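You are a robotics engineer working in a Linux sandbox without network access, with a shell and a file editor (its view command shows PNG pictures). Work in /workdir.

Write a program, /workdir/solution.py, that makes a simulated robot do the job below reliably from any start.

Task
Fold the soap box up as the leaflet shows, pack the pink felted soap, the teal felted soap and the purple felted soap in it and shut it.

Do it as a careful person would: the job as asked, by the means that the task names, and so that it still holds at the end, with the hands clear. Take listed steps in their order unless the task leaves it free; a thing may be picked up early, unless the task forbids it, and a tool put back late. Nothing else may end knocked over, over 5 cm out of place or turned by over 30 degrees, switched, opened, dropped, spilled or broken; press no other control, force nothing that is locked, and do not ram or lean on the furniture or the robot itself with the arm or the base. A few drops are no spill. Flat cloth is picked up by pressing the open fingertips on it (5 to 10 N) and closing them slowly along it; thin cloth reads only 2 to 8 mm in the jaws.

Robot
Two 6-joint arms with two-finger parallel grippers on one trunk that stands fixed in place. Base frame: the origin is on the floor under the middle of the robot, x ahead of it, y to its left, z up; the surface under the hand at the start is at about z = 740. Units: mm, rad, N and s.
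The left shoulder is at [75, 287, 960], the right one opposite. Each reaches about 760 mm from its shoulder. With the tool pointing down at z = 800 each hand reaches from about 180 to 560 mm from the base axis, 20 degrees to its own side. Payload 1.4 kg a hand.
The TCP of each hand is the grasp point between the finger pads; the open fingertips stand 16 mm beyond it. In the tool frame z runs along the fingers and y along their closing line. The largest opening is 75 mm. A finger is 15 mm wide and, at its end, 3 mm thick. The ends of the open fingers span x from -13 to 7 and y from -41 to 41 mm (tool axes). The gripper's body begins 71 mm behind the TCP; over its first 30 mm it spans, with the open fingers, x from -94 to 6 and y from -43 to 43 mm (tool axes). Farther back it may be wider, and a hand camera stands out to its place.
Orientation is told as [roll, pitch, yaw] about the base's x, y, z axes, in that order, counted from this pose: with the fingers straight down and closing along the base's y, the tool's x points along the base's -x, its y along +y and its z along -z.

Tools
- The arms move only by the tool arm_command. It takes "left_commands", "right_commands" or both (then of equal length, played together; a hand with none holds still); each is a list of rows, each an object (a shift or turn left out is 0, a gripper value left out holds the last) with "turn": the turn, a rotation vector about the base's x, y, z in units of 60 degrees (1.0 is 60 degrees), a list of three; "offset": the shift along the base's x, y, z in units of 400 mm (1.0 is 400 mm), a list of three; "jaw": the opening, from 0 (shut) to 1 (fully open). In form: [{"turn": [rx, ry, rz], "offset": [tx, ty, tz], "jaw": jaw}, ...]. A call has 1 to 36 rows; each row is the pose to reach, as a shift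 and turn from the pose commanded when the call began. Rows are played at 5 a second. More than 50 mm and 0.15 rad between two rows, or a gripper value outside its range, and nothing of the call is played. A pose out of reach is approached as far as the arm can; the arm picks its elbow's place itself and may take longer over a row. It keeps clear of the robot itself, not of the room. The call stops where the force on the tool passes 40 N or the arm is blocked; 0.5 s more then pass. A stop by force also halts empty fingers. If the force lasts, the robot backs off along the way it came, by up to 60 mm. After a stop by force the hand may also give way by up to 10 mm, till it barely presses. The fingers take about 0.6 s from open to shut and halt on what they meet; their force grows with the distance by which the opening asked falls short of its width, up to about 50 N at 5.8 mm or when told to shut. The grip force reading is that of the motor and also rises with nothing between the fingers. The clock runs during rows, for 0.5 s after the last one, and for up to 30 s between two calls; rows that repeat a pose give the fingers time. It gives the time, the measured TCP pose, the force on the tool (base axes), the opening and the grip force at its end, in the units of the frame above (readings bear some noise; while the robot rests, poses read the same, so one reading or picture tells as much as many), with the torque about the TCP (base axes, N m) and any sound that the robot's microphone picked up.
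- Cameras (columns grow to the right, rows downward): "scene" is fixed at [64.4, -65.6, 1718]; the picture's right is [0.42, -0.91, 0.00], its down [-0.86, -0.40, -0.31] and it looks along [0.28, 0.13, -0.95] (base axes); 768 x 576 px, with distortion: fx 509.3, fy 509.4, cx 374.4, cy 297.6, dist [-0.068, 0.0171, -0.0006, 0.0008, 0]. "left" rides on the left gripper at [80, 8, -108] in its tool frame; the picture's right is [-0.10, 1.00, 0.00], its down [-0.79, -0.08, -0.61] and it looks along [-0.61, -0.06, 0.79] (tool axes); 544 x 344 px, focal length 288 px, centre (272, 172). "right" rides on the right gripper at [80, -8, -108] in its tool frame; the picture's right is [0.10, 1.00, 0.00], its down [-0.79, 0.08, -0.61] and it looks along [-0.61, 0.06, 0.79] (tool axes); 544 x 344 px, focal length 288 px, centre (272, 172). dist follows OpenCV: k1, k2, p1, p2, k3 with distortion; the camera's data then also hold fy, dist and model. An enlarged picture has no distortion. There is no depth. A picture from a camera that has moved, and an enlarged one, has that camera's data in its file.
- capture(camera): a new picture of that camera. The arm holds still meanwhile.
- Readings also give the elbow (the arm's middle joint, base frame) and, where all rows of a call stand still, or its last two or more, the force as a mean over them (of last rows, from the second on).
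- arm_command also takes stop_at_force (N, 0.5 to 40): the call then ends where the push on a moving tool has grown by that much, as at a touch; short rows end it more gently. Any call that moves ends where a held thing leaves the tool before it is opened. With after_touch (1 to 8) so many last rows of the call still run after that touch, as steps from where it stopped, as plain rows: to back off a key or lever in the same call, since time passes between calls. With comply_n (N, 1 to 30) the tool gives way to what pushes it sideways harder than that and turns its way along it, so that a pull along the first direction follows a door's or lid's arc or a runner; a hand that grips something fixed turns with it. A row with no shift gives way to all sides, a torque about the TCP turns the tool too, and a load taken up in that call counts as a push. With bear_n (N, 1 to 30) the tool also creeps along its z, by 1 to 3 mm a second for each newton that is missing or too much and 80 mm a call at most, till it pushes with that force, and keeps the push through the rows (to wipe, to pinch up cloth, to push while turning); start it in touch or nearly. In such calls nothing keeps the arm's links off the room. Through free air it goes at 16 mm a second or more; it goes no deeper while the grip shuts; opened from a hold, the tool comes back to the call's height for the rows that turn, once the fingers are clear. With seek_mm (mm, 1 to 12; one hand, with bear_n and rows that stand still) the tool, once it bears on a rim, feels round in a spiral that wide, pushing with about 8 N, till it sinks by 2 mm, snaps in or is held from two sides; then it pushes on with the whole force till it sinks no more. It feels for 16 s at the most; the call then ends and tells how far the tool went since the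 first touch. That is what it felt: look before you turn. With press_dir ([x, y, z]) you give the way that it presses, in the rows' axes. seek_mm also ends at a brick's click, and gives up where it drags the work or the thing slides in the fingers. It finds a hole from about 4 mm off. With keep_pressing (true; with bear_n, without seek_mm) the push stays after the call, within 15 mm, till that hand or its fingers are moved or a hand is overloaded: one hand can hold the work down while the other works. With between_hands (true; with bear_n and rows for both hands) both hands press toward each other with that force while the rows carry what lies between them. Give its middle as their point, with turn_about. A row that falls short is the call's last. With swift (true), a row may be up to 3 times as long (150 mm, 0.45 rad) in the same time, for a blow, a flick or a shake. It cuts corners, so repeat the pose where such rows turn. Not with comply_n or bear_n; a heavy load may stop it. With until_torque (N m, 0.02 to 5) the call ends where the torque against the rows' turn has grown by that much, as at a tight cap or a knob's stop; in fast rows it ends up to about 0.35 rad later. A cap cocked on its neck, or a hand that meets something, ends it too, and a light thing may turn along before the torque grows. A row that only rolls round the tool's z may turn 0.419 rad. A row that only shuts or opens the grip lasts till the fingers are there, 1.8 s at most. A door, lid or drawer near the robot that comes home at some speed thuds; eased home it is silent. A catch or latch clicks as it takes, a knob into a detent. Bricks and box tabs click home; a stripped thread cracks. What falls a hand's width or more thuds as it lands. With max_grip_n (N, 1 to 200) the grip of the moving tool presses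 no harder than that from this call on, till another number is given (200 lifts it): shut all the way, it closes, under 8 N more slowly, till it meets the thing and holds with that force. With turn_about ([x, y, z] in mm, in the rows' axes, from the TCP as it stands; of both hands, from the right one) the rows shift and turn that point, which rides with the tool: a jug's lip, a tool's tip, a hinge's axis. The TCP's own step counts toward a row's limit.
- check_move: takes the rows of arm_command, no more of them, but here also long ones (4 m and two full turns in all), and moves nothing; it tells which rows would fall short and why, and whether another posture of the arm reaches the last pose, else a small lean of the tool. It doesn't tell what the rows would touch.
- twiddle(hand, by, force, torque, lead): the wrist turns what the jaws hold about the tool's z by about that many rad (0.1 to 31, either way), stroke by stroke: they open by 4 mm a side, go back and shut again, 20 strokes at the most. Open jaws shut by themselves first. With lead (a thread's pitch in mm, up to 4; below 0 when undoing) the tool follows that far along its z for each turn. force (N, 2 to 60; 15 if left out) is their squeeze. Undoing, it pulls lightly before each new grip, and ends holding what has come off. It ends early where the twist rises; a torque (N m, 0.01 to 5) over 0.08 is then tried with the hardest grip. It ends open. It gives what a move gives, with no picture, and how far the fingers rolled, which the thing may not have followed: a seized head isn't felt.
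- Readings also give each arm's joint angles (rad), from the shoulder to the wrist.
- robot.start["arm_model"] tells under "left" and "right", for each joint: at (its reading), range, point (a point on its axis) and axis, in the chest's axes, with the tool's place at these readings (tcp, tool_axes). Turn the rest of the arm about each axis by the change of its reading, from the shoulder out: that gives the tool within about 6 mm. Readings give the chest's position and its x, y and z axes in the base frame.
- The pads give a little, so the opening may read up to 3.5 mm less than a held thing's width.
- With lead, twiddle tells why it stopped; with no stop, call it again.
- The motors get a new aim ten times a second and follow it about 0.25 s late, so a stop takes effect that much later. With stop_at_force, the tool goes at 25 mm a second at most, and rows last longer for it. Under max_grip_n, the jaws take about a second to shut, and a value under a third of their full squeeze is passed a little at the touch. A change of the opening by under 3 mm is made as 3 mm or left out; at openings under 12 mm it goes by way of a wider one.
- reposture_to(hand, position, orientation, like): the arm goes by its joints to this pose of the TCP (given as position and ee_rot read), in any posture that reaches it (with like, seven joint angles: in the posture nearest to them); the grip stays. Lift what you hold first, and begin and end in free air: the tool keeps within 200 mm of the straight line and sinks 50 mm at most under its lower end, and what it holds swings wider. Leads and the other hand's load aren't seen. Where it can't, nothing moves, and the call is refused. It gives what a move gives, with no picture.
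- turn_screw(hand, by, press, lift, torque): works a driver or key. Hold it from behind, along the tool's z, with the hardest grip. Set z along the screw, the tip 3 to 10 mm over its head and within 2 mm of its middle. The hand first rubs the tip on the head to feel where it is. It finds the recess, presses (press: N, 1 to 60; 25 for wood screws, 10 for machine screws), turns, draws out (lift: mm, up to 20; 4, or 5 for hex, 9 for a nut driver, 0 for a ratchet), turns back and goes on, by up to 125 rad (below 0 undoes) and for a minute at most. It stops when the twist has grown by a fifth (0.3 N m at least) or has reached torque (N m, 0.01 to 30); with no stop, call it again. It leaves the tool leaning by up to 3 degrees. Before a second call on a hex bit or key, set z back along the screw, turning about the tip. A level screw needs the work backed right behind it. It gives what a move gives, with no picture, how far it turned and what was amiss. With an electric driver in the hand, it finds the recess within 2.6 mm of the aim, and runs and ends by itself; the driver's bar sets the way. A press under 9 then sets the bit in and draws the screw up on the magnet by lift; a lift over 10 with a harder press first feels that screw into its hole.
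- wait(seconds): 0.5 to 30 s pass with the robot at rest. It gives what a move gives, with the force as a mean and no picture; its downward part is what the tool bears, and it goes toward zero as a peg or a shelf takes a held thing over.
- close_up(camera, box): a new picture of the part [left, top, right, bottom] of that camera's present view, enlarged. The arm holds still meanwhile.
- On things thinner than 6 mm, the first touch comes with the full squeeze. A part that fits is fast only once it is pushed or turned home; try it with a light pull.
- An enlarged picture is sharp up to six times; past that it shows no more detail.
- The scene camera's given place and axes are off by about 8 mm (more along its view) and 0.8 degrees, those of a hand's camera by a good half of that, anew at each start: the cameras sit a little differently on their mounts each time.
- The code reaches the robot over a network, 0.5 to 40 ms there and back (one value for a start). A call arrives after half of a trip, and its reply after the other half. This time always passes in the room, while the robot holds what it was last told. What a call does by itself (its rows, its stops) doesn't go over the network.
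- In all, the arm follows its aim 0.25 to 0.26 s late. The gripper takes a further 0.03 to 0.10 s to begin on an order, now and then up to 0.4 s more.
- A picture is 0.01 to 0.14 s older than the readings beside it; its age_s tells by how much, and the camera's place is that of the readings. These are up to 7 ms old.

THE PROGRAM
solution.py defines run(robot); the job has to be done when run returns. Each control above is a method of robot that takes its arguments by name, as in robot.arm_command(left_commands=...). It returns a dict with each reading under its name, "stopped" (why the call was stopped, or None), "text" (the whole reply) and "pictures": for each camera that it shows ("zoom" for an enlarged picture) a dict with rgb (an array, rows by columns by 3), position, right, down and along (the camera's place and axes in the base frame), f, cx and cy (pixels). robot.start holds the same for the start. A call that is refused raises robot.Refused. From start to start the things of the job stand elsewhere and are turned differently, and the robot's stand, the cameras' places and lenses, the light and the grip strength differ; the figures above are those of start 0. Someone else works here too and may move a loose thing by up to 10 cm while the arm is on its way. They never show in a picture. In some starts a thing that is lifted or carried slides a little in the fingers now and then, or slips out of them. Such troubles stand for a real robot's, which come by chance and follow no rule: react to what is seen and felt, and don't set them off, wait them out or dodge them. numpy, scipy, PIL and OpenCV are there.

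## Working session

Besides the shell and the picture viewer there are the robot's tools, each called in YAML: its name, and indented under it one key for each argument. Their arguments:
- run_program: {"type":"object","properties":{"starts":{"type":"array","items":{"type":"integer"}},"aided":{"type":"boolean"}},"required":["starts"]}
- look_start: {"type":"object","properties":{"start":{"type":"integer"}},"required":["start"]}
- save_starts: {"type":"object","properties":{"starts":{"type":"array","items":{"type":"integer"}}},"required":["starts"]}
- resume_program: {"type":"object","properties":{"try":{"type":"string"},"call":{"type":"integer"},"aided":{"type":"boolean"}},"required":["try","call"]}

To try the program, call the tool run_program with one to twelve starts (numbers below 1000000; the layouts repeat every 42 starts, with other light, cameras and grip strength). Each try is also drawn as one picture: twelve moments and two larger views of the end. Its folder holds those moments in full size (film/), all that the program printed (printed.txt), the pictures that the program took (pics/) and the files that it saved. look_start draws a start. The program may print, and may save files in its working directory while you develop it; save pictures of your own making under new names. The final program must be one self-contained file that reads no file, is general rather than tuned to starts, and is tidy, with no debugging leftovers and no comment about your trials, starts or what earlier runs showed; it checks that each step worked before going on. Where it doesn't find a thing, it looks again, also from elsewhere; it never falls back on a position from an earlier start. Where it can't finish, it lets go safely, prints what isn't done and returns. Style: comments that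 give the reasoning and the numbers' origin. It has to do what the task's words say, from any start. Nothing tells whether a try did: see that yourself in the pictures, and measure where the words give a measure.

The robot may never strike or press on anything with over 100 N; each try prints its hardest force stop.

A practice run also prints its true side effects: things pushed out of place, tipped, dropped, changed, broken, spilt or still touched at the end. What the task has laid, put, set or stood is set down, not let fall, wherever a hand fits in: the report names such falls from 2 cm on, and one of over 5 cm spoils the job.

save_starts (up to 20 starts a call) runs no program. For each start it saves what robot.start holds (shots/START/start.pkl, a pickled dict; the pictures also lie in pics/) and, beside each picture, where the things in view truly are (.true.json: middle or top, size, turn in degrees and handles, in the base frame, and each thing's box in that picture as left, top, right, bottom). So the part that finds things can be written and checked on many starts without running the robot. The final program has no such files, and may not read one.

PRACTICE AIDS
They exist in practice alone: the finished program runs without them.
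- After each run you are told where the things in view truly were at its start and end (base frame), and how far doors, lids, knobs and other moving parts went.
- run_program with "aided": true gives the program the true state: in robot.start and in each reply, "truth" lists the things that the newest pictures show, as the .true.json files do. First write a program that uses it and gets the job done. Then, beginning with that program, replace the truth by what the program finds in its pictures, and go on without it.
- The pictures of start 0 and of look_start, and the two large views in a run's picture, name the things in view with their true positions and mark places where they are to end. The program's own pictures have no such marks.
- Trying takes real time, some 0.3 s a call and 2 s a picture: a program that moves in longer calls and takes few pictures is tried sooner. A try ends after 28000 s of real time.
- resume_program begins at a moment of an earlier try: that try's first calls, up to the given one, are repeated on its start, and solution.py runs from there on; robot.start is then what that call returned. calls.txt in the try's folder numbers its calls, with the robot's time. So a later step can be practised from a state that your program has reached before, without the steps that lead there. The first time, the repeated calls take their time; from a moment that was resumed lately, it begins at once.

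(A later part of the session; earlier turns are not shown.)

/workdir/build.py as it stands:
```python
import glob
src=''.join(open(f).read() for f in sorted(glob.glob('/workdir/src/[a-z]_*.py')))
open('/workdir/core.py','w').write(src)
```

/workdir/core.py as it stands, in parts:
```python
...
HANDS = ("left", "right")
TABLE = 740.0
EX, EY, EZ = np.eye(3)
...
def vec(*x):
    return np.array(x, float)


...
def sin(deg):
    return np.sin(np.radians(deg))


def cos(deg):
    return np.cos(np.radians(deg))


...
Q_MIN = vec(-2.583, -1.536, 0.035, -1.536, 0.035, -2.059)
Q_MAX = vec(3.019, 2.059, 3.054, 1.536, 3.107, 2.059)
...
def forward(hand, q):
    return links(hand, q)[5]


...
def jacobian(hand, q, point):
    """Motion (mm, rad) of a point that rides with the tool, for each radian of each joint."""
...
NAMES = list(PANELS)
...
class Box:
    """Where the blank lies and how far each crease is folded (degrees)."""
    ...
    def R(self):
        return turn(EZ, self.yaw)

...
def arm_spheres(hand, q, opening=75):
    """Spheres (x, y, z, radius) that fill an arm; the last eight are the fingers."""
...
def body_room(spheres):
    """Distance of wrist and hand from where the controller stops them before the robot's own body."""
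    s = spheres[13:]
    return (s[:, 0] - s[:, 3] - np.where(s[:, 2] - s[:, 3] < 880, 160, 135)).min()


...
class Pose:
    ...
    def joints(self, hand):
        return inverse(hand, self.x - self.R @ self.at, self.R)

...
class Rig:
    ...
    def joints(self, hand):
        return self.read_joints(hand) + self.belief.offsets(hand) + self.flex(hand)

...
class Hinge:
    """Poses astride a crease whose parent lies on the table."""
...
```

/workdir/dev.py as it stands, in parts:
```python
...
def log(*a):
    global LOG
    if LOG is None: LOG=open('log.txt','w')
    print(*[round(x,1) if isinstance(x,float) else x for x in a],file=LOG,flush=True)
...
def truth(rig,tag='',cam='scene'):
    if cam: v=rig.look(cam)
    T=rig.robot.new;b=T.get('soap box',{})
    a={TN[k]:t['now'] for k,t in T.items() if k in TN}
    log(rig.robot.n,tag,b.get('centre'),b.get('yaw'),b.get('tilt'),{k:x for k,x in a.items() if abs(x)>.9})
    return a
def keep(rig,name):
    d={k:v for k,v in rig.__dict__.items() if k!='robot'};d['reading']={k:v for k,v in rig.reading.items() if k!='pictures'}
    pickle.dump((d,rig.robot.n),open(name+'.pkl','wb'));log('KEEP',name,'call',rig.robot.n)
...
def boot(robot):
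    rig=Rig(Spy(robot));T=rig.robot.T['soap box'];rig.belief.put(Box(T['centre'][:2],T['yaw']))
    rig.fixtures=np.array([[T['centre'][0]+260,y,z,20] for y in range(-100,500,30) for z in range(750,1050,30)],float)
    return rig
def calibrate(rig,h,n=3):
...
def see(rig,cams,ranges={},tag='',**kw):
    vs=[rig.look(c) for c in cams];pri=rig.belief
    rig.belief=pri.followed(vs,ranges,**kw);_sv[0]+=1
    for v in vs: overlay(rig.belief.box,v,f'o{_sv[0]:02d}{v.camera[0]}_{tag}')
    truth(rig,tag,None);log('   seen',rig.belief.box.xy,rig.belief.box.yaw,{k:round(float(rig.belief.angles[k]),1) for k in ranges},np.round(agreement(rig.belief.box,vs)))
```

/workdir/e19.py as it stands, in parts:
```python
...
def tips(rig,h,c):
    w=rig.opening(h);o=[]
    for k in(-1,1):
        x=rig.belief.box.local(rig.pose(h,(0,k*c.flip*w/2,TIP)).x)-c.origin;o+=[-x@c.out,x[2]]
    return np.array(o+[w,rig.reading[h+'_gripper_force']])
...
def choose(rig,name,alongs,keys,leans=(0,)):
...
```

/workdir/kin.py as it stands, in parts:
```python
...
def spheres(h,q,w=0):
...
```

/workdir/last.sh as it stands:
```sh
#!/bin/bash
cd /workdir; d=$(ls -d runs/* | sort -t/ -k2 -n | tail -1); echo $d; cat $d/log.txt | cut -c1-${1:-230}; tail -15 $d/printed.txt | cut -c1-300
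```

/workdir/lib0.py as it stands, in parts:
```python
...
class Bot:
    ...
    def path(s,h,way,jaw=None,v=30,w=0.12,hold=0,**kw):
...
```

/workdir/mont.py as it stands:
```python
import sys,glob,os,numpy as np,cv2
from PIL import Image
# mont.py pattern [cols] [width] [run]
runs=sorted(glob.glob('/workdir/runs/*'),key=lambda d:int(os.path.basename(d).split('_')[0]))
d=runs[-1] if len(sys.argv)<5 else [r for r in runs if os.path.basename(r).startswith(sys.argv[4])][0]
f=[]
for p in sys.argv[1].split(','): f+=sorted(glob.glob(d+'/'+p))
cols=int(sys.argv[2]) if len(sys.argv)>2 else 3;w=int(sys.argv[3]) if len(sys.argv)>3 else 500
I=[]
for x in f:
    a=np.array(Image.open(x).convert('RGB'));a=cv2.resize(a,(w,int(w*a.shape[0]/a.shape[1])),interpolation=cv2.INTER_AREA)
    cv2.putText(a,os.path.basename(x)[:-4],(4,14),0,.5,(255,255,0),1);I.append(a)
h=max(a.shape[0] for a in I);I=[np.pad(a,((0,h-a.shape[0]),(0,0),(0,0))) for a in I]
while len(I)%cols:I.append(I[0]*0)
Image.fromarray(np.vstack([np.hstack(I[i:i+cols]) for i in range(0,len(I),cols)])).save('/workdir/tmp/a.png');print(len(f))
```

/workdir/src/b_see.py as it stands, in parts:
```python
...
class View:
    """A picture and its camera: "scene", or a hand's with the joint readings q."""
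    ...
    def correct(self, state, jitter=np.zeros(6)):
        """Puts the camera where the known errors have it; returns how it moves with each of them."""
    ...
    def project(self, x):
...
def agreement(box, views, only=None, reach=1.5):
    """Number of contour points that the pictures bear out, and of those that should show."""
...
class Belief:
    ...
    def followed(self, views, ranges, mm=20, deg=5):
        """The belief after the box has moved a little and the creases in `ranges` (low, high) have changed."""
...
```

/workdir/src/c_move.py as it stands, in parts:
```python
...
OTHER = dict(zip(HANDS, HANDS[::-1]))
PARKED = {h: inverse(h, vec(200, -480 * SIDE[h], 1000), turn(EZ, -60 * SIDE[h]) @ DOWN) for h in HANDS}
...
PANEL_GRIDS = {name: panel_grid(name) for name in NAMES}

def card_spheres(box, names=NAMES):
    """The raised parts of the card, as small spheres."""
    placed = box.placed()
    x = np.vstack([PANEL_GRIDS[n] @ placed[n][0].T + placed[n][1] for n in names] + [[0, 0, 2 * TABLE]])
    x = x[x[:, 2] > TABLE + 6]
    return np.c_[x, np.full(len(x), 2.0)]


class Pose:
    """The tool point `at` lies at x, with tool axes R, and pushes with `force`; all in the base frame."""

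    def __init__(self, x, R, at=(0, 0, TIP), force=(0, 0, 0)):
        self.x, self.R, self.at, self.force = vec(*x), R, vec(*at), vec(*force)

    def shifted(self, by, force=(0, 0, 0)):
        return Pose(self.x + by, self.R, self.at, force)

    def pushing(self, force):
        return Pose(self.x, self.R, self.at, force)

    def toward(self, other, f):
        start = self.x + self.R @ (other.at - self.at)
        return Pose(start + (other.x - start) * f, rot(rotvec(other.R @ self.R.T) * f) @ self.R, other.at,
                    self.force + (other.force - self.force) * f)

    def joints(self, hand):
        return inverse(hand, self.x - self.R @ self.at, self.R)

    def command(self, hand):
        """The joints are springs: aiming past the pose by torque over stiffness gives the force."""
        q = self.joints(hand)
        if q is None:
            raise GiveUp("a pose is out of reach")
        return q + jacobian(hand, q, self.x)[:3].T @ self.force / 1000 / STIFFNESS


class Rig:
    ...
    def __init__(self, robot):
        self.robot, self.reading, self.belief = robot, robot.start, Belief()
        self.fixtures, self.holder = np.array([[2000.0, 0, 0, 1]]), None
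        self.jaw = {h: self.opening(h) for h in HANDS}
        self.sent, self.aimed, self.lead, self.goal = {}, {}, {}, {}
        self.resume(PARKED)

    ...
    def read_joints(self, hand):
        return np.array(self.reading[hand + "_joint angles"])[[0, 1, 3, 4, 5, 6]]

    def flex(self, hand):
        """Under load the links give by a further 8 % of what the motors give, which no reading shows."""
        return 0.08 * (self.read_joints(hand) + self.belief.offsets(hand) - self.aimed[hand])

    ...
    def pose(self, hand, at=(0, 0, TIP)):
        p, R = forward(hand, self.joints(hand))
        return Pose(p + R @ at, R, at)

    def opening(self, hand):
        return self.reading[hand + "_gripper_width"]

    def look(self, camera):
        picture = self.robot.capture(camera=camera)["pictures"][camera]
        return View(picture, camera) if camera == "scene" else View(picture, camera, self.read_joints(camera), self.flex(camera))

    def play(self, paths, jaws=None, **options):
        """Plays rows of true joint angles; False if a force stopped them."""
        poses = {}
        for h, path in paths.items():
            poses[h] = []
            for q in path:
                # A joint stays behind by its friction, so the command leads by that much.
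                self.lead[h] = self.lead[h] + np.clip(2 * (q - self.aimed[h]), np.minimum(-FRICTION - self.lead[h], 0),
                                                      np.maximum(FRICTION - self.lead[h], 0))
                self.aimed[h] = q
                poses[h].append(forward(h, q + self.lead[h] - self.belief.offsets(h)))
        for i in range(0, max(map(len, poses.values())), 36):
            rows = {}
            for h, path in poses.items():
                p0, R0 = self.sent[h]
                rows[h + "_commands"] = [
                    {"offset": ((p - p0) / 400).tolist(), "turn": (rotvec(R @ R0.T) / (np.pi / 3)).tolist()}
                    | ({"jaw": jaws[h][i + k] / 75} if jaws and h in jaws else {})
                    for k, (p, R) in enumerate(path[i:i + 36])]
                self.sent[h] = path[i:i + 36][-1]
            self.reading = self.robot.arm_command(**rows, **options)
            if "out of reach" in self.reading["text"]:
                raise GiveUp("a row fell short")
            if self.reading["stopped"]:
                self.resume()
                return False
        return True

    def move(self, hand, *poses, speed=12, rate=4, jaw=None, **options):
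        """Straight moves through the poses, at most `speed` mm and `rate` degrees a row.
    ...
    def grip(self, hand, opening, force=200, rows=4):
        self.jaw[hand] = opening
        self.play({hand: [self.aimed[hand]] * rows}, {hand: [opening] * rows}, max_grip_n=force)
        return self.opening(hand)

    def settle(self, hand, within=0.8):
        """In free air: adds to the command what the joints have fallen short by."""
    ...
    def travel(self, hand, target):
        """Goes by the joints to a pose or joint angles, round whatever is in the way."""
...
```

```bash
cd /workdir && python3 - <<'E'
s=open('src/c_move.py').read()
a=s.index('    def look(self');b=s.index('    def play(self')
s=s[:a]+'''    def look(self, camera):
        picture = self.robot.capture(camera=camera)["pictures"][camera]
        return View(picture, camera, self.read_joints(camera), self.flex(camera))

    def overview(self, points=None):
        """The scene camera's picture, enlarged round these points (else round the card)."""
        if points is None:
            points = card_points(self.belief.box)
        whole = View(self.robot.start["pictures"]["scene"], "scene")
        whole.correct(self.belief.state)
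        px = whole.project(points)
        box = np.clip([px.min(0) - 18, px.max(0) + 18], 0, whole.tan.shape[::-1]).astype(int)
        return View(self.robot.close_up(camera="scene", box=box.ravel().tolist())["pictures"]["zoom"], "scene")

'''+s[b:]
a=s.index('def card_spheres');b=s.index('class Pose')
s=s[:a]+'''def card_points(box, names=NAMES):
    placed = box.placed()
    return np.vstack([PANEL_GRIDS[n] @ placed[n][0].T + placed[n][1] for n in names])


def card_spheres(box, names=NAMES):
    """The raised parts of the card, as small spheres."""
    x = card_points(box, names)
    x = x[x[:, 2] > TABLE + 6]
    return np.c_[x, np.full(len(x), 2.0)]


'''+s[b:]
s=s.replace("""        self.fixtures, self.holder = np.array([[2000.0, 0, 0, 1]]), None
""","""        self.fixtures, self.holder = np.array([[2000.0, 0, 0, 1]]), None
        self.scene = View(robot.start["pictures"]["scene"], "scene")
""").replace("""        whole = View(self.robot.start["pictures"]["scene"], "scene")
        whole.correct(self.belief.state)
        px = whole.project(points)
        box = np.clip([px.min(0) - 18, px.max(0) + 18], 0, whole.tan.shape[::-1]).astype(int)""","""        self.scene.correct(self.belief.state)
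        px = self.scene.project(points)
        box = np.clip([px.min(0) - 18, px.max(0) + 18], 0, self.scene.tan.shape[::-1]).astype(int)""")
open('src/c_move.py','w').write(s)
s=open('dev.py').read()
s=s.replace("if cam: v=rig.look(cam)","if cam: v=rig.overview() if cam=='scene' else rig.look(cam)").replace("vs=[rig.look(c) for c in cams]","vs=[rig.overview() if c=='scene' else rig.look(c) for c in cams]")
s=s.replace("    T=rig.robot.new;","    T=rig.robot.T;")
s+='''
def calib(rig):
    v=rig.overview();rig.belief=rig.belief.followed([v],{},30,4);log('scene',v.tan.shape,v.focal,np.round(agreement(rig.belief.box,[v])),rig.belief.state[27:])
    for h in HANDS: calibrate(rig,h);rig.travel(h,PARKED[h])
'''
open('dev.py','w').write(s)
E
python3 build.py
cat > e22.py <<'E'
import sys,time;sys.path.insert(0,'/workdir')
from dev import *
from e19 import tips,choose
def hover(rig,h,c,rng={},tag=''):
    rig.travel(h,c.pose(rig.belief.box,30,110,-3,75));rig.grip(h,75,rows=1) if rig.opening(h)<70 else 0;see(rig,['scene',h],rng,tag)
def leave(rig,h,c,w):
    rig.grip(h,w,rows=3);p=rig.pose(h);rig.move(h,p,speed=15);rig.move(h,p.shifted(-p.R[:,2]*30+EZ*25))
def prise(rig,h,c,F=16,L=2,r=25):
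    B=rig.belief.box;w=c.width+17
    rig.move(h,c.pose(B,10,9,-3,w),speed=10,jaw=w,max_grip_n=200);rig.settle(h)
    rig.move(h,c.pose(B,10,1.5,-3,w,0,.15),c.pose(B,10,1.5,-3,w,4,.15),c.pose(B,10,1.5,-3,w,F,.15,L),speed=4);log(' pressed',tips(rig,h,c),rig.reading[h+'_contact_force'])
    w=c.width-1;rig.grip(h,w,rows=3);log(' clamp',w,tips(rig,h,c))
    ok=rig.move(h,c.pose(B,2,1.5,r,w+3,F,0,L),rate=1.5,speed=8);log(' rolled',tips(rig,h,c),rig.reading[h+'_contact_force']);truth(rig,'',h)
    if ok: rig.move(h,c.pose(B,2,1.5,r-15,w+3,F/3),c.pose(B,2,3,r-15,w+3),rate=4)
    leave(rig,h,c,w+14)
def ride(rig,h,c,r):
    B=rig.belief.box;a0=B.angles[c.name];W=c.width;hh=W*sin(a0)+1;w=min(W*cos(a0)+17,75)
    rig.move(h,c.pose(B,10,9,-3,w),speed=10,jaw=w,max_grip_n=200);rig.settle(h)
    rig.move(h,c.pose(B,10,1.5,-3,w,0),c.pose(B,10,1.5,-3,w,10),speed=4);log(' pressed',tips(rig,h,c))
    poses=[];jaws=[];z=2;x=0
    for w in np.arange(W*cos(a0),0,-3.1):
        phi=np.degrees(np.arctan2(hh,w))
        if phi<50:
            rho=max(W-np.hypot(hh,w),0);x,z=rho*cos(phi),rho*sin(phi)+2
            k=x/w
        else: x=k*w
        P=c.pose(B,1.4*sin(phi)-x,z,-3,w,np.interp(phi,[10,30],[11,4]));poses+=[P.command(h)]*2;jaws+=[max(w-3,0)]*2
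    rig.goal[h]=P;rig.jaw[h]=0
    ok=rig.play({h:poses+poses[-1:]*3},{h:jaws+[0]*3});log(' rode',z,tips(rig,h,c));truth(rig,'',h)
    if ok and rig.opening(h)<8:
        z=tips(rig,h,c)[1]
        arc=lambda t,f:c.pose(B,z*sin(t)+1.4*cos(t),z*cos(t),t,2.5,f)
        ok=rig.move(h,*[arc(t,2.5) for t in np.linspace(0,r,5)],rate=4);log(' over',tips(rig,h,c));rig.robot.wait(seconds=9);truth(rig,'',h)
        if ok: rig.move(h,*[arc(t,1) for t in np.linspace(r,.6*(90+r)-90,4)],rate=5)
        leave(rig,h,c,24)
    else: leave(rig,h,c,W+5)
def fold(rig,name,alongs,goal=135):
    for k in range(7):
        a0=rig.belief.box.angles[name]
        if a0>.6*goal-6: return
        if a0<2.5: h,c,r=choose(rig,name,alongs,(lambda c,b,r:[c.pose(b,10,1,-3,64,16,.15,2),c.pose(b,2,1,r,50,16,0,2),c.pose(b,30,110,-3,75)],[(25,0)]))
        else: h,c,r=choose(rig,name,alongs,(lambda c,b,r:[c.pose(b,10,2,-3,64,10),c.pose(b,20*sin(r),20*cos(r),r,0),c.pose(b,30,110,-3,75)],[(r,r) for r in range(goal-90,20,-5)]),(0,20,-20))
        if k==0 or (h,c.flip,c.lean,*c.origin)!=last: rig.travel(OTHER[h],PARKED[OTHER[h]]);hover(rig,h,c)
        last=(h,c.flip,c.lean,*c.origin)
        prise(rig,h,c) if a0<2.5 else ride(rig,h,c,r)
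        hover(rig,h,c,{name:(0,110)},'after')
def run(robot):
    rig=boot(robot);calib(rig);keep(rig,'cal')
    for name in('near','far'):
        fold(rig,name,(0,-40,40));keep(rig,name)
E
cp e22.py solution.py
```

```text
(no output)
```

run_program:
  starts: [25]
  aided: true

```text
start 25: the program crashed; ended at 177 s after 115 calls; force stops 2, the hardest at 40 N; side effects: none; picture: runs/036_start25/film.png
truly, at the start (base frame, mm): soap box middle [388.0, 188.0, 741.0], turned -5.0 degrees; pink felted soap middle [485.0, -131.0, 755.0], turned -97.0 degrees; soap box inside top [388.0, 190.0, 743.0], turned -5.0 degrees; teal felted soap middle [569.0, -140.0, 755.0], turned -97.0 degrees; purple felted soap middle [654.0, -150.0, 755.0], turned -97.0 degrees; soap box left front ear middle [268.0, 87.0, 741.0], turned to -0.0 degrees (shut 90.0, open 0.0); soap box left side middle [278.0, 199.0, 741.0], turned to 0.0 degrees (shut 90.0, open 0.0); soap box front wall middle [377.0, 79.0, 741.0], turned to -0.0 degrees (shut 90.0, open 0.0); soap box wall top middle [375.0, 52.0, 741.0], turned to -0.0 degrees (shut 90.0, open 0.0); soap box inner wall middle [372.0, 26.0, 741.0], turned to 0.0 degrees (shut 90.0, open 0.0); soap box left back ear middle [289.0, 308.0, 741.0], turned to 0.0 degrees (shut 90.0, open 0.0); soap box right front ear middle [487.0, 66.0, 741.0], turned to -0.0 degrees (shut 90.0, open 0.0); soap box back wall middle [398.0, 298.0, 741.0], turned to -0.0 degrees (shut 90.0, open 0.0); soap box right side middle [497.0, 178.0, 741.0], turned to 0.0 degrees (shut 90.0, open 0.0); soap box right back ear middle [508.0, 287.0, 741.0], turned to 0.0 degrees (shut 90.0, open 0.0); soap box left lid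 wing middle [309.0, 415.0, 741.0], turned to 0.0 degrees (shut 90.0, open 0.0)
truly, at the end (base frame, mm): soap box middle [403.0, 187.0, 742.0], turned -5.0 degrees; pink felted soap middle [485.0, -131.0, 755.0], turned -97.0 degrees; soap box inside top [403.0, 189.0, 743.0], turned -5.0 degrees; teal felted soap middle [569.0, -140.0, 755.0], turned -97.0 degrees; purple felted soap middle [654.0, -150.0, 755.0], turned -97.0 degrees; soap box left side middle [311.0, 195.0, 764.0], turned to 75.9 degrees (shut 90.0, open 0.0); soap box left back ear middle [320.0, 304.0, 764.0], turned to 0.2 degrees (shut 90.0, open 0.0); soap box left front ear middle [301.0, 83.0, 764.0], turned to 0.1 degrees (shut 90.0, open 0.0); soap box back wall middle [412.0, 297.0, 742.0], turned to -0.0 degrees (shut 90.0, open 0.0); soap box front wall middle [393.0, 78.0, 742.0], turned to 0.3 degrees (shut 90.0, open 0.0); soap box wall top middle [391.0, 51.0, 742.0], turned to -0.0 degrees (shut 90.0, open 0.0); soap box inner wall middle [389.0, 24.0, 742.0], turned to -0.0 degrees (shut 90.0, open 0.0); soap box right side middle [512.0, 178.0, 742.0], turned to 0.1 degrees (shut 90.0, open 0.0); soap box left lid wing middle [321.0, 413.0, 742.0], turned to 0.0 degrees (shut 90.0, open 0.0); soap box right back ear middle [521.0, 288.0, 742.0], turned to 0.2 degrees (shut 90.0, open 0.0); soap box lid middle [420.0, 402.0, 741.0], turned to 0.0 degrees (shut 90.0, open 0.0)
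truly, parts that move: soap box left front ear turns from 90 (shut) to 0 (open) degrees: -0 at the start, -0 to 0.2 on the way, 0.1 at the end; soap box left side turns from 90 (shut) to 0 (open) degrees: 0 at the start, 0 to 128.6 on the way, 75.9 at the end; soap box front wall turns from 90 (shut) to 0 (open) degrees: -0 at the start, -0 to 0.4 on the way, 0.3 at the end; soap box wall top turns from 90 (shut) to 0 (open) degrees: -0 at the start, -0 to -0 on the way, -0 at the end; soap box inner wall turns from 90 (shut) to 0 (open) degrees: 0 at the start, 0 to 0 on the way, -0 at the end; soap box left back ear turns from 90 (shut) to 0 (open) degrees: 0 at the start, 0 to 0.2 on the way, 0.2 at the end; soap box right front ear turns from 90 (shut) to 0 (open) degrees: -0 at the start, -0 to 0.3 on the way, 0.2 at the end; soap box back wall turns from 90 (shut) to 0 (open) degrees: -0 at the start, -0 to 0.1 on the way, -0 at the end
Traceback (most recent call last):
  File "solution.py", line 50, in run
    fold(rig,name,(0,-40,40));keep(rig,name)
    ~~~~^^^^^^^^^^^^^^^^^^^^^
  File "solution.py", line 41, in fold
    if a0<2.5: h,c,r=choose(rig,name,alongs,(lambda c,b,r:[c.pose(b,10,1,-3,64,16,.15,2),c.pose(b,2,1,r,50,16,0,2),c.pose(b,30,110,-3,75)],[(25,0)]))
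                     ~~~~~~^^^^^^^^^^^^^^^^^^^^^^^^^^^^^^^^^^^^^^^^^^^^^^^^^^^^^^^^^^^^^^^^^^^^^^^^^^^^^^^^^^^^^^^^^^^^^^^^^^^^^^^^^^^^^^^^^^^^^^^^^^
  File "/workdir/e19.py", line 19, in choose
    log('choose',name,best[1],best[2].origin,best[2].flip,best[2].lean,best[3:]);return best[1:4]
                      ~~~~^^^
IndexError: tuple index out of range
```

```bash
cd /workdir && ./last.sh | grep -v '^err'
```

```text
runs/036_start25
scene (576, 768) [1871.5 1871.5] [557. 634.] [ -5.3   2.7 -28.2  -0.   -0.    0. ]
left [182. 489.] [ 0.3 -0.6  0.9 -0.8  0.   1.6] [385.8 185.1]
left [266. 451.] [-0.  -0.4  0.5 -1.1 -0.3  0.7] [389.2 186.3]
left [269. 523.] [ 0.2  0.1 -0.  -1.1 -0.3  1. ] [391.3 184.5]
right [413. 649.] [-0.2 -0.3  0.6 -0.9 -0.4 -1.3] [391.7 185.5]
right [336. 564.] [-0.2 -0.2  0.7 -1.7 -0.5 -1.5] [392.5 187.2]
right [295. 499.] [-0.  -0.1  0.8 -2.  -0.1 -1.9] [393.2 188.2]
KEEP cal call 18
choose near left [-86.5   0.    0. ] 1 0 (25, np.float64(38.9985192464967))
22  [388.0, 188.0, 741.0] -5.0 0 {}
   seen [393.6 187.9] -5.2 {} [ 737. 1033.]
 pressed [  7.7   2.2 -55.   -0.7  62.8   0.1] [0.1, 0.6, 19.1]
 clamp 45.9 [  1.6   2.2 -45.7  -0.4  47.4   8.5]
 rolled [ -1.3   2.7 -43.1  22.8  46.4   3.1] [-7.0, 1.5, 19.9]
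31  [388.0, 188.0, 741.0] -6.0 0 {'near': 29.3}
39 after [389.0, 188.0, 742.0] -5.0 0 {'near': 10.9}
   seen [394.7 188.2] -5.3 {'near': 10.6} [ 737. 1034.]
choose near left [-86.5   0.    0. ] -1 0 (40, np.float64(21.807215523545548))
43  [389.0, 188.0, 742.0] -5.0 0 {'near': 10.9}
   seen [394.6 187. ] -5.4 {} [643. 920.]
 pressed [ 10.6   2.1 -54.   -0.8  64.6   0.1]
  TEXT 49 ['stopped in row 4 (left hand): the held thing left the tool; the commanded pose is now the measured one']
 rode 26.8 [ -2.3   4.2 -42.8   1.6  40.6   0.1]
52  [394.0, 188.0, 742.0] -5.0 0 {'near': 10.9}
59 after [394.0, 188.0, 742.0] -5.0 0 {'near': 10.9}
   seen [400.6 188.2] -5.2 {'near': 10.6} [643. 916.]
choose near left [-86.5   0.    0. ] -1 0 (40, np.float64(17.539187231490423))
 pressed [  7.5   2.2 -54.9  -0.5  62.5   0.2]
  TEXT 66 ['stopped in row 2 (left hand): the force on the tool passed its limit at 40 N (the readings are from after the stop); the commanded pose is now the measured one']
 rode 26.8 [ -0.2   2.3 -43.8   0.1  43.6   0.1]
69  [398.0, 188.0, 742.0] -5.0 0 {'near': 11.0}
76 after [398.0, 188.0, 742.0] -5.0 0 {'near': 11.0}
   seen [404.1 188.3] -5.2 {'near': 11.1} [642. 921.]
choose near left [-86.5   0.    0. ] 1 0 (40, np.float64(23.260169637562907))
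80  [398.0, 188.0, 742.0] -5.0 0 {'near': 11.0}
   seen [404.1 189.1] -5.1 {} [ 729. 1036.]
 pressed [  9.4   1.6 -54.8  -1.3  64.3   0.1]
  TEXT 87 ['stopped in row 2 (left hand): the force on the tool passed its limit at 40 N (the readings are from after the stop); the commanded pose is now the measured one']
 rode 27.2 [ -0.6   2.2 -43.9   0.1  43.4   0. ]
90  [402.0, 188.0, 742.0] -5.0 0 {'near': 11.0}
97 after [402.0, 188.0, 742.0] -5.0 0 {'near': 10.8}
   seen [408.2 188.7] -4.9 {'near': 10.8} [ 737. 1033.]
choose near left [-86.5   0.    0. ] 1 0 (40, np.float64(20.631989249317378))
 pressed [  7.4   1.9 -54.4  -0.9  61.9   0.1]
 rode 26.9 [ 4.2 39.   2.3 38.8  1.9 57. ]
104  [408.0, 187.0, 741.0] -5.0 0 {'near': 84.8}
 over [28.  30.1 26.5 31.3  1.9 57.2]
107  [409.0, 185.0, 741.0] -5.0 0 {'near': 128.6}
115 after [403.0, 187.0, 742.0] -5.0 0 {'near': 75.9}
   seen [408.9 188.1] -4.6 {'near': 75.1} [725. 961.]
KEEP near call 115
Traceback (most recent call last):
  File "solution.py", line 50, in run
    fold(rig,name,(0,-40,40));keep(rig,name)
    ~~~~^^^^^^^^^^^^^^^^^^^^^
  File "solution.py", line 41, in fold
    if a0<2.5: h,c,r=choose(rig,name,alongs,(lambda c,b,r:[c.pose(b,10,1,-3,64,16,.15,2),c.pose(b,2,1,r,50,16,0,2),c.pose(b,30,110,-3,75)],[(25,0)]))
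                     ~~~~~~^^^^^^^^^^^^^^^^^^^^^^^^^^^^^^^^^^^^^^^^^^^^^^^^^^^^^^^^^^^^^^^^^^^^^^^^^^^^^^^^^^^^^^^^^^^^^^^^^^^^^^^^^^^^^^^^^^^^^^^^^^
  File "/workdir/e19.py", line 19, in choose
    log('choose',name,best[1],best[2].origin,best[2].flip,best[2].lean,best[3:]);return best[1:4]
                      ~~~~^^^
IndexError: tuple index out of range
```

```bash
cd /workdir && cat > t8.py <<'E'
from dev import *
FR=vec(.33,.8,.66,.047,.04,.04)
def err(h,q):
    J=jacobian(h,q,forward(h,q)[0]);J[:3]/=1000;A=np.linalg.inv(J.T)[:3]
    return max(np.linalg.norm(A@(FR*s)) for s in itertools.product((1,-1),repeat=6))
for name,al in(('far',0),('near',0),('far wing',225),('near wing',225)):
 for x in(340,370,400,430,460):
  b=Box([x,190],0);o=f'{name:9} {x}'
  for fl in(1,-1):
    c=Hinge(name,al,fl);o+=' ||'
    for p in(c.pose(b,10,1,-3,64,16,.15,2),c.pose(b,2,1,25,50,16,0,2),c.pose(b,15,15,45,0),c.pose(b,30,110,-3,75)):
        q=p.joints('left')
        if q is None: o+='      --        |';continue
        L=p.command('left');m=np.minimum(np.minimum(q-Q_MIN,Q_MAX-q),np.minimum(L-Q_MIN,Q_MAX-L))
        o+=f' j{m.argmin()+1} {m.min():5.2f} b{body_room(arm_spheres("left",L)):3.0f} e{err("left",q):2.0f}|'
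  print(o)
E
python3 t8.py; python3 mont.py 'o0[1-2]*.png,o*[89]*after.png' 3 520
```

```text
far       340 || j4  0.74 b203 e 7| j3  0.85 b129 e 6| j3  0.49 b 65 e 6| j4  0.44 b224 e 7| || j6  0.32 b197 e 7| j6  0.30 b114 e 6| j6  0.28 b 54 e 7| j6  0.32 b224 e 7|
far       370 || j4  0.64 b232 e 8| j6  0.88 b156 e 6| j3  0.59 b 93 e 6| j4  0.36 b254 e 9| || j6  0.34 b226 e 7| j6  0.31 b142 e 6| j6  0.31 b 84 e 6| j6  0.33 b254 e 8|
far       400 || j4  0.53 b261 e10| j6  0.85 b183 e 6| j3  0.70 b121 e 6| j4  0.26 b284 e11| || j6  0.35 b256 e 9| j6  0.33 b170 e 6| j6  0.32 b113 e 6| j4  0.33 b284 e 9|
far       430 || j4  0.37 b291 e15| j6  0.82 b210 e 7| j3  0.82 b149 e 6| j4  0.10 b314 e18| || j6  0.35 b285 e11| j6  0.34 b199 e 6| j6  0.34 b143 e 6| j4  0.22 b314 e12|
far       460 ||      --        | j6  0.80 b238 e 7| j6  0.80 b178 e 6|      --        | || j4  0.27 b316 e22| j6  0.35 b227 e 7| j6  0.35 b173 e 6| j4 -0.00 b344 e34|
near      340 || j6  0.10 b-16 e 7| j6  0.21 b 66 e 6| j4  0.27 b 79 e 6| j6  0.13 b 25 e 6| || j3  0.47 b -6 e 6| j4  0.72 b 66 e 6| j4  0.22 b 79 e 7| j3  0.71 b 25 e 6|
near      370 || j6  0.15 b 13 e 6| j6  0.24 b 94 e 6| j4  0.17 b109 e 7| j6  0.18 b 55 e 6| || j3  0.56 b 22 e 6| j4  0.65 b 95 e 6| j4  0.12 b109 e 8| j4  0.74 b 55 e 6|
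near      400 || j6  0.19 b 42 e 6| j6  0.26 b123 e 6| j4  0.06 b139 e 8| j6  0.22 b 85 e 6| || j3  0.66 b 50 e 6| j4  0.57 b124 e 6| j4 -0.00 b139 e 9| j4  0.73 b 85 e 6|
near      430 || j6  0.23 b 70 e 6| j6  0.27 b151 e 6| j4 -0.06 b169 e10| j6  0.25 b115 e 6| || j3  0.77 b 78 e 6| j4  0.49 b153 e 7| j4 -0.15 b169 e12| j4  0.72 b115 e 6|
near      460 || j6  0.25 b 99 e 6| j6  0.29 b179 e 7| j4 -0.23 b199 e15| j6  0.27 b145 e 6| || j3  0.89 b106 e 6| j4  0.41 b182 e 7| j4 -0.41 b199 e45| j4  0.69 b145 e 6|
far wing  340 || j6  0.31 b193 e 7| j6  0.28 b110 e 6| j6  0.26 b 51 e 7| j6  0.30 b219 e 7| || j4  0.74 b199 e 7| j3  0.84 b125 e 6| j3  0.48 b 62 e 6| j4  0.44 b219 e 7|
far wing  370 || j6  0.32 b222 e 7| j6  0.30 b138 e 6| j6  0.29 b 80 e 6| j6  0.32 b249 e 8| || j4  0.65 b228 e 8| j6  0.89 b152 e 6| j3  0.59 b 89 e 6| j4  0.37 b249 e 8|
far wing  400 || j6  0.33 b251 e 8| j6  0.31 b166 e 6| j6  0.31 b109 e 6| j6  0.33 b279 e 9| || j4  0.54 b257 e10| j6  0.86 b179 e 6| j3  0.69 b117 e 6| j4  0.27 b279 e11|
far wing  430 || j6  0.34 b281 e11| j6  0.33 b195 e 6| j6  0.33 b139 e 6| j4  0.23 b309 e11| || j4  0.39 b286 e14| j6  0.84 b207 e 6| j3  0.81 b145 e 6| j4  0.12 b309 e17|
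far wing  460 || j4  0.31 b311 e19| j6  0.34 b223 e 7| j6  0.34 b168 e 6| j4  0.04 b339 e24| ||      --        | j6  0.81 b234 e 7| j6  0.81 b174 e 6|      --        |
near wing 340 || j3  0.49 b -2 e 6| j4  0.71 b 70 e 6| j4  0.20 b 83 e 7| j3  0.73 b 30 e 6| || j6  0.08 b-12 e 7| j6  0.20 b 70 e 6| j4  0.25 b 83 e 7| j6  0.11 b 30 e 6|
near wing 370 || j3  0.59 b 26 e 6| j4  0.64 b 99 e 6| j4  0.09 b113 e 8| j4  0.74 b 60 e 6| || j6  0.14 b 17 e 6| j6  0.22 b 98 e 6| j4  0.15 b113 e 7| j6  0.16 b 60 e 6|
near wing 400 || j3  0.69 b 54 e 6| j4  0.56 b128 e 6| j4 -0.03 b143 e10| j4  0.73 b 90 e 6| || j6  0.18 b 46 e 6| j6  0.24 b127 e 6| j4  0.04 b143 e 8| j6  0.20 b 90 e 6|
near wing 430 || j3  0.80 b 82 e 6| j4  0.48 b157 e 7| j4 -0.18 b173 e14| j4  0.71 b120 e 6| || j6  0.21 b 74 e 6| j6  0.26 b155 e 6| j4 -0.09 b173 e10| j6  0.23 b120 e 6|
near wing 460 || j3  0.92 b110 e 6| j4  0.39 b186 e 7|      --        | j4  0.68 b150 e 6| || j6  0.24 b103 e 6| j6  0.28 b183 e 7| j4 -0.27 b203 e17| j6  0.26 b150 e 6|
6
```

View /workdir/tmp/a.png

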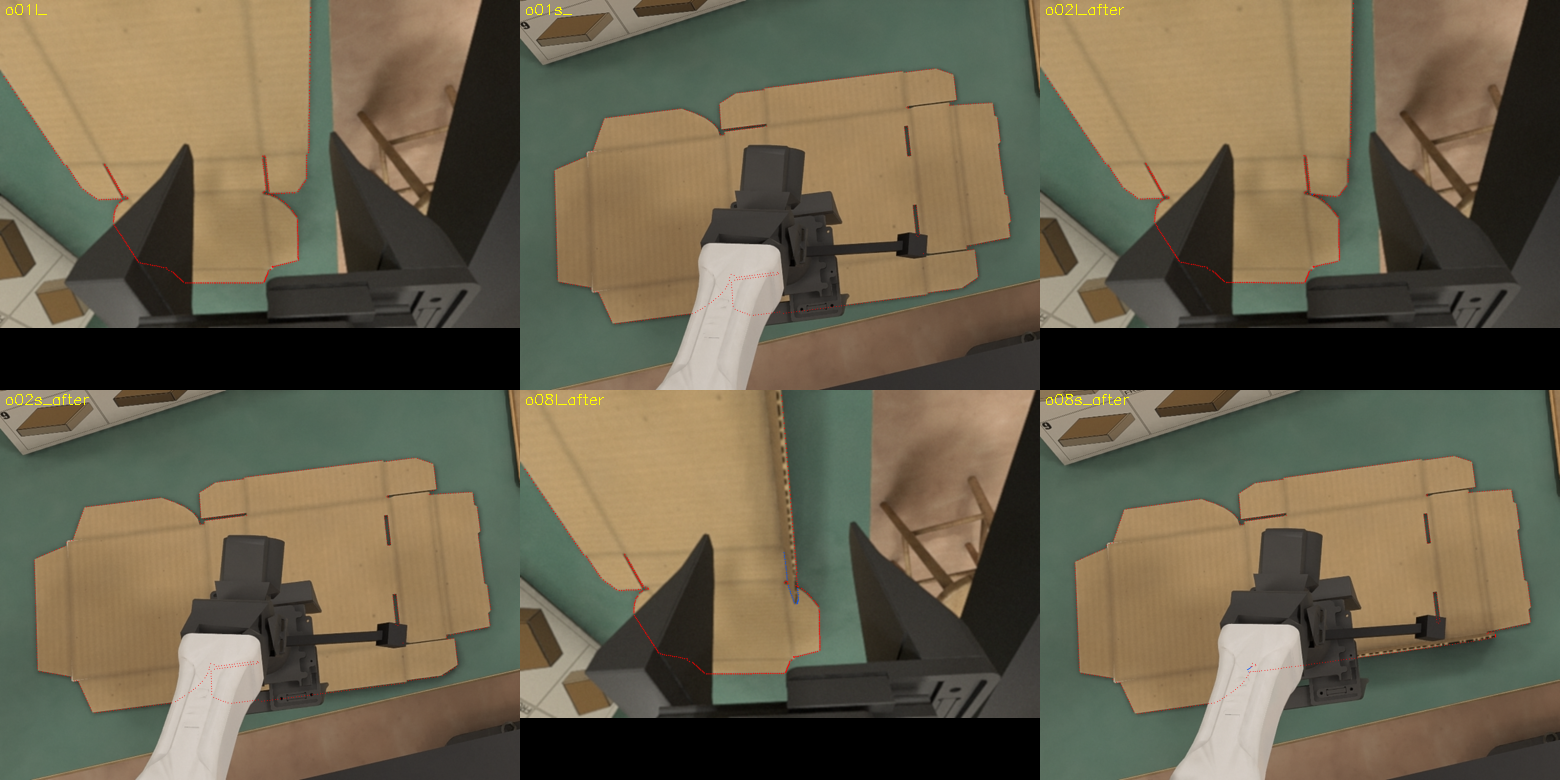

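```bash
cd /workdir; ls; wc -l src/*.py dev.py e22.py e19.py
```

```text
__pycache__
build.py
card.py
core.py
dev.py
e1.py
e10.py
e11.py
e12.py
e13.py
e14.py
e15.py
e16.py
e17.py
e18.py
e19.py
e2.py
e20.py
e21.py
e22.py
e3.py
e4.py
e5.py
e6.py
e7.py
e8.py
e9.py
fit0.py
fit1.py
fit2.py
k0.py
k1.py
k2.py
k3.py
k4.py
kin.py
last.sh
lay.py
lib0.py
lib1.py
mont.py
p1.py
pics
runs
shots
solution.py
src
start0
t1.py
t2.py
t3.py
t4.py
t5.py
t6.py
t7.py
t8.py
tmp
util.py
v1.py
  213 src/a_geom.py
  312 src/b_see.py
  276 src/c_move.py
   42 src/d_fold.py
   67 dev.py
   50 e22.py
   55 e19.py
 1015 total
```

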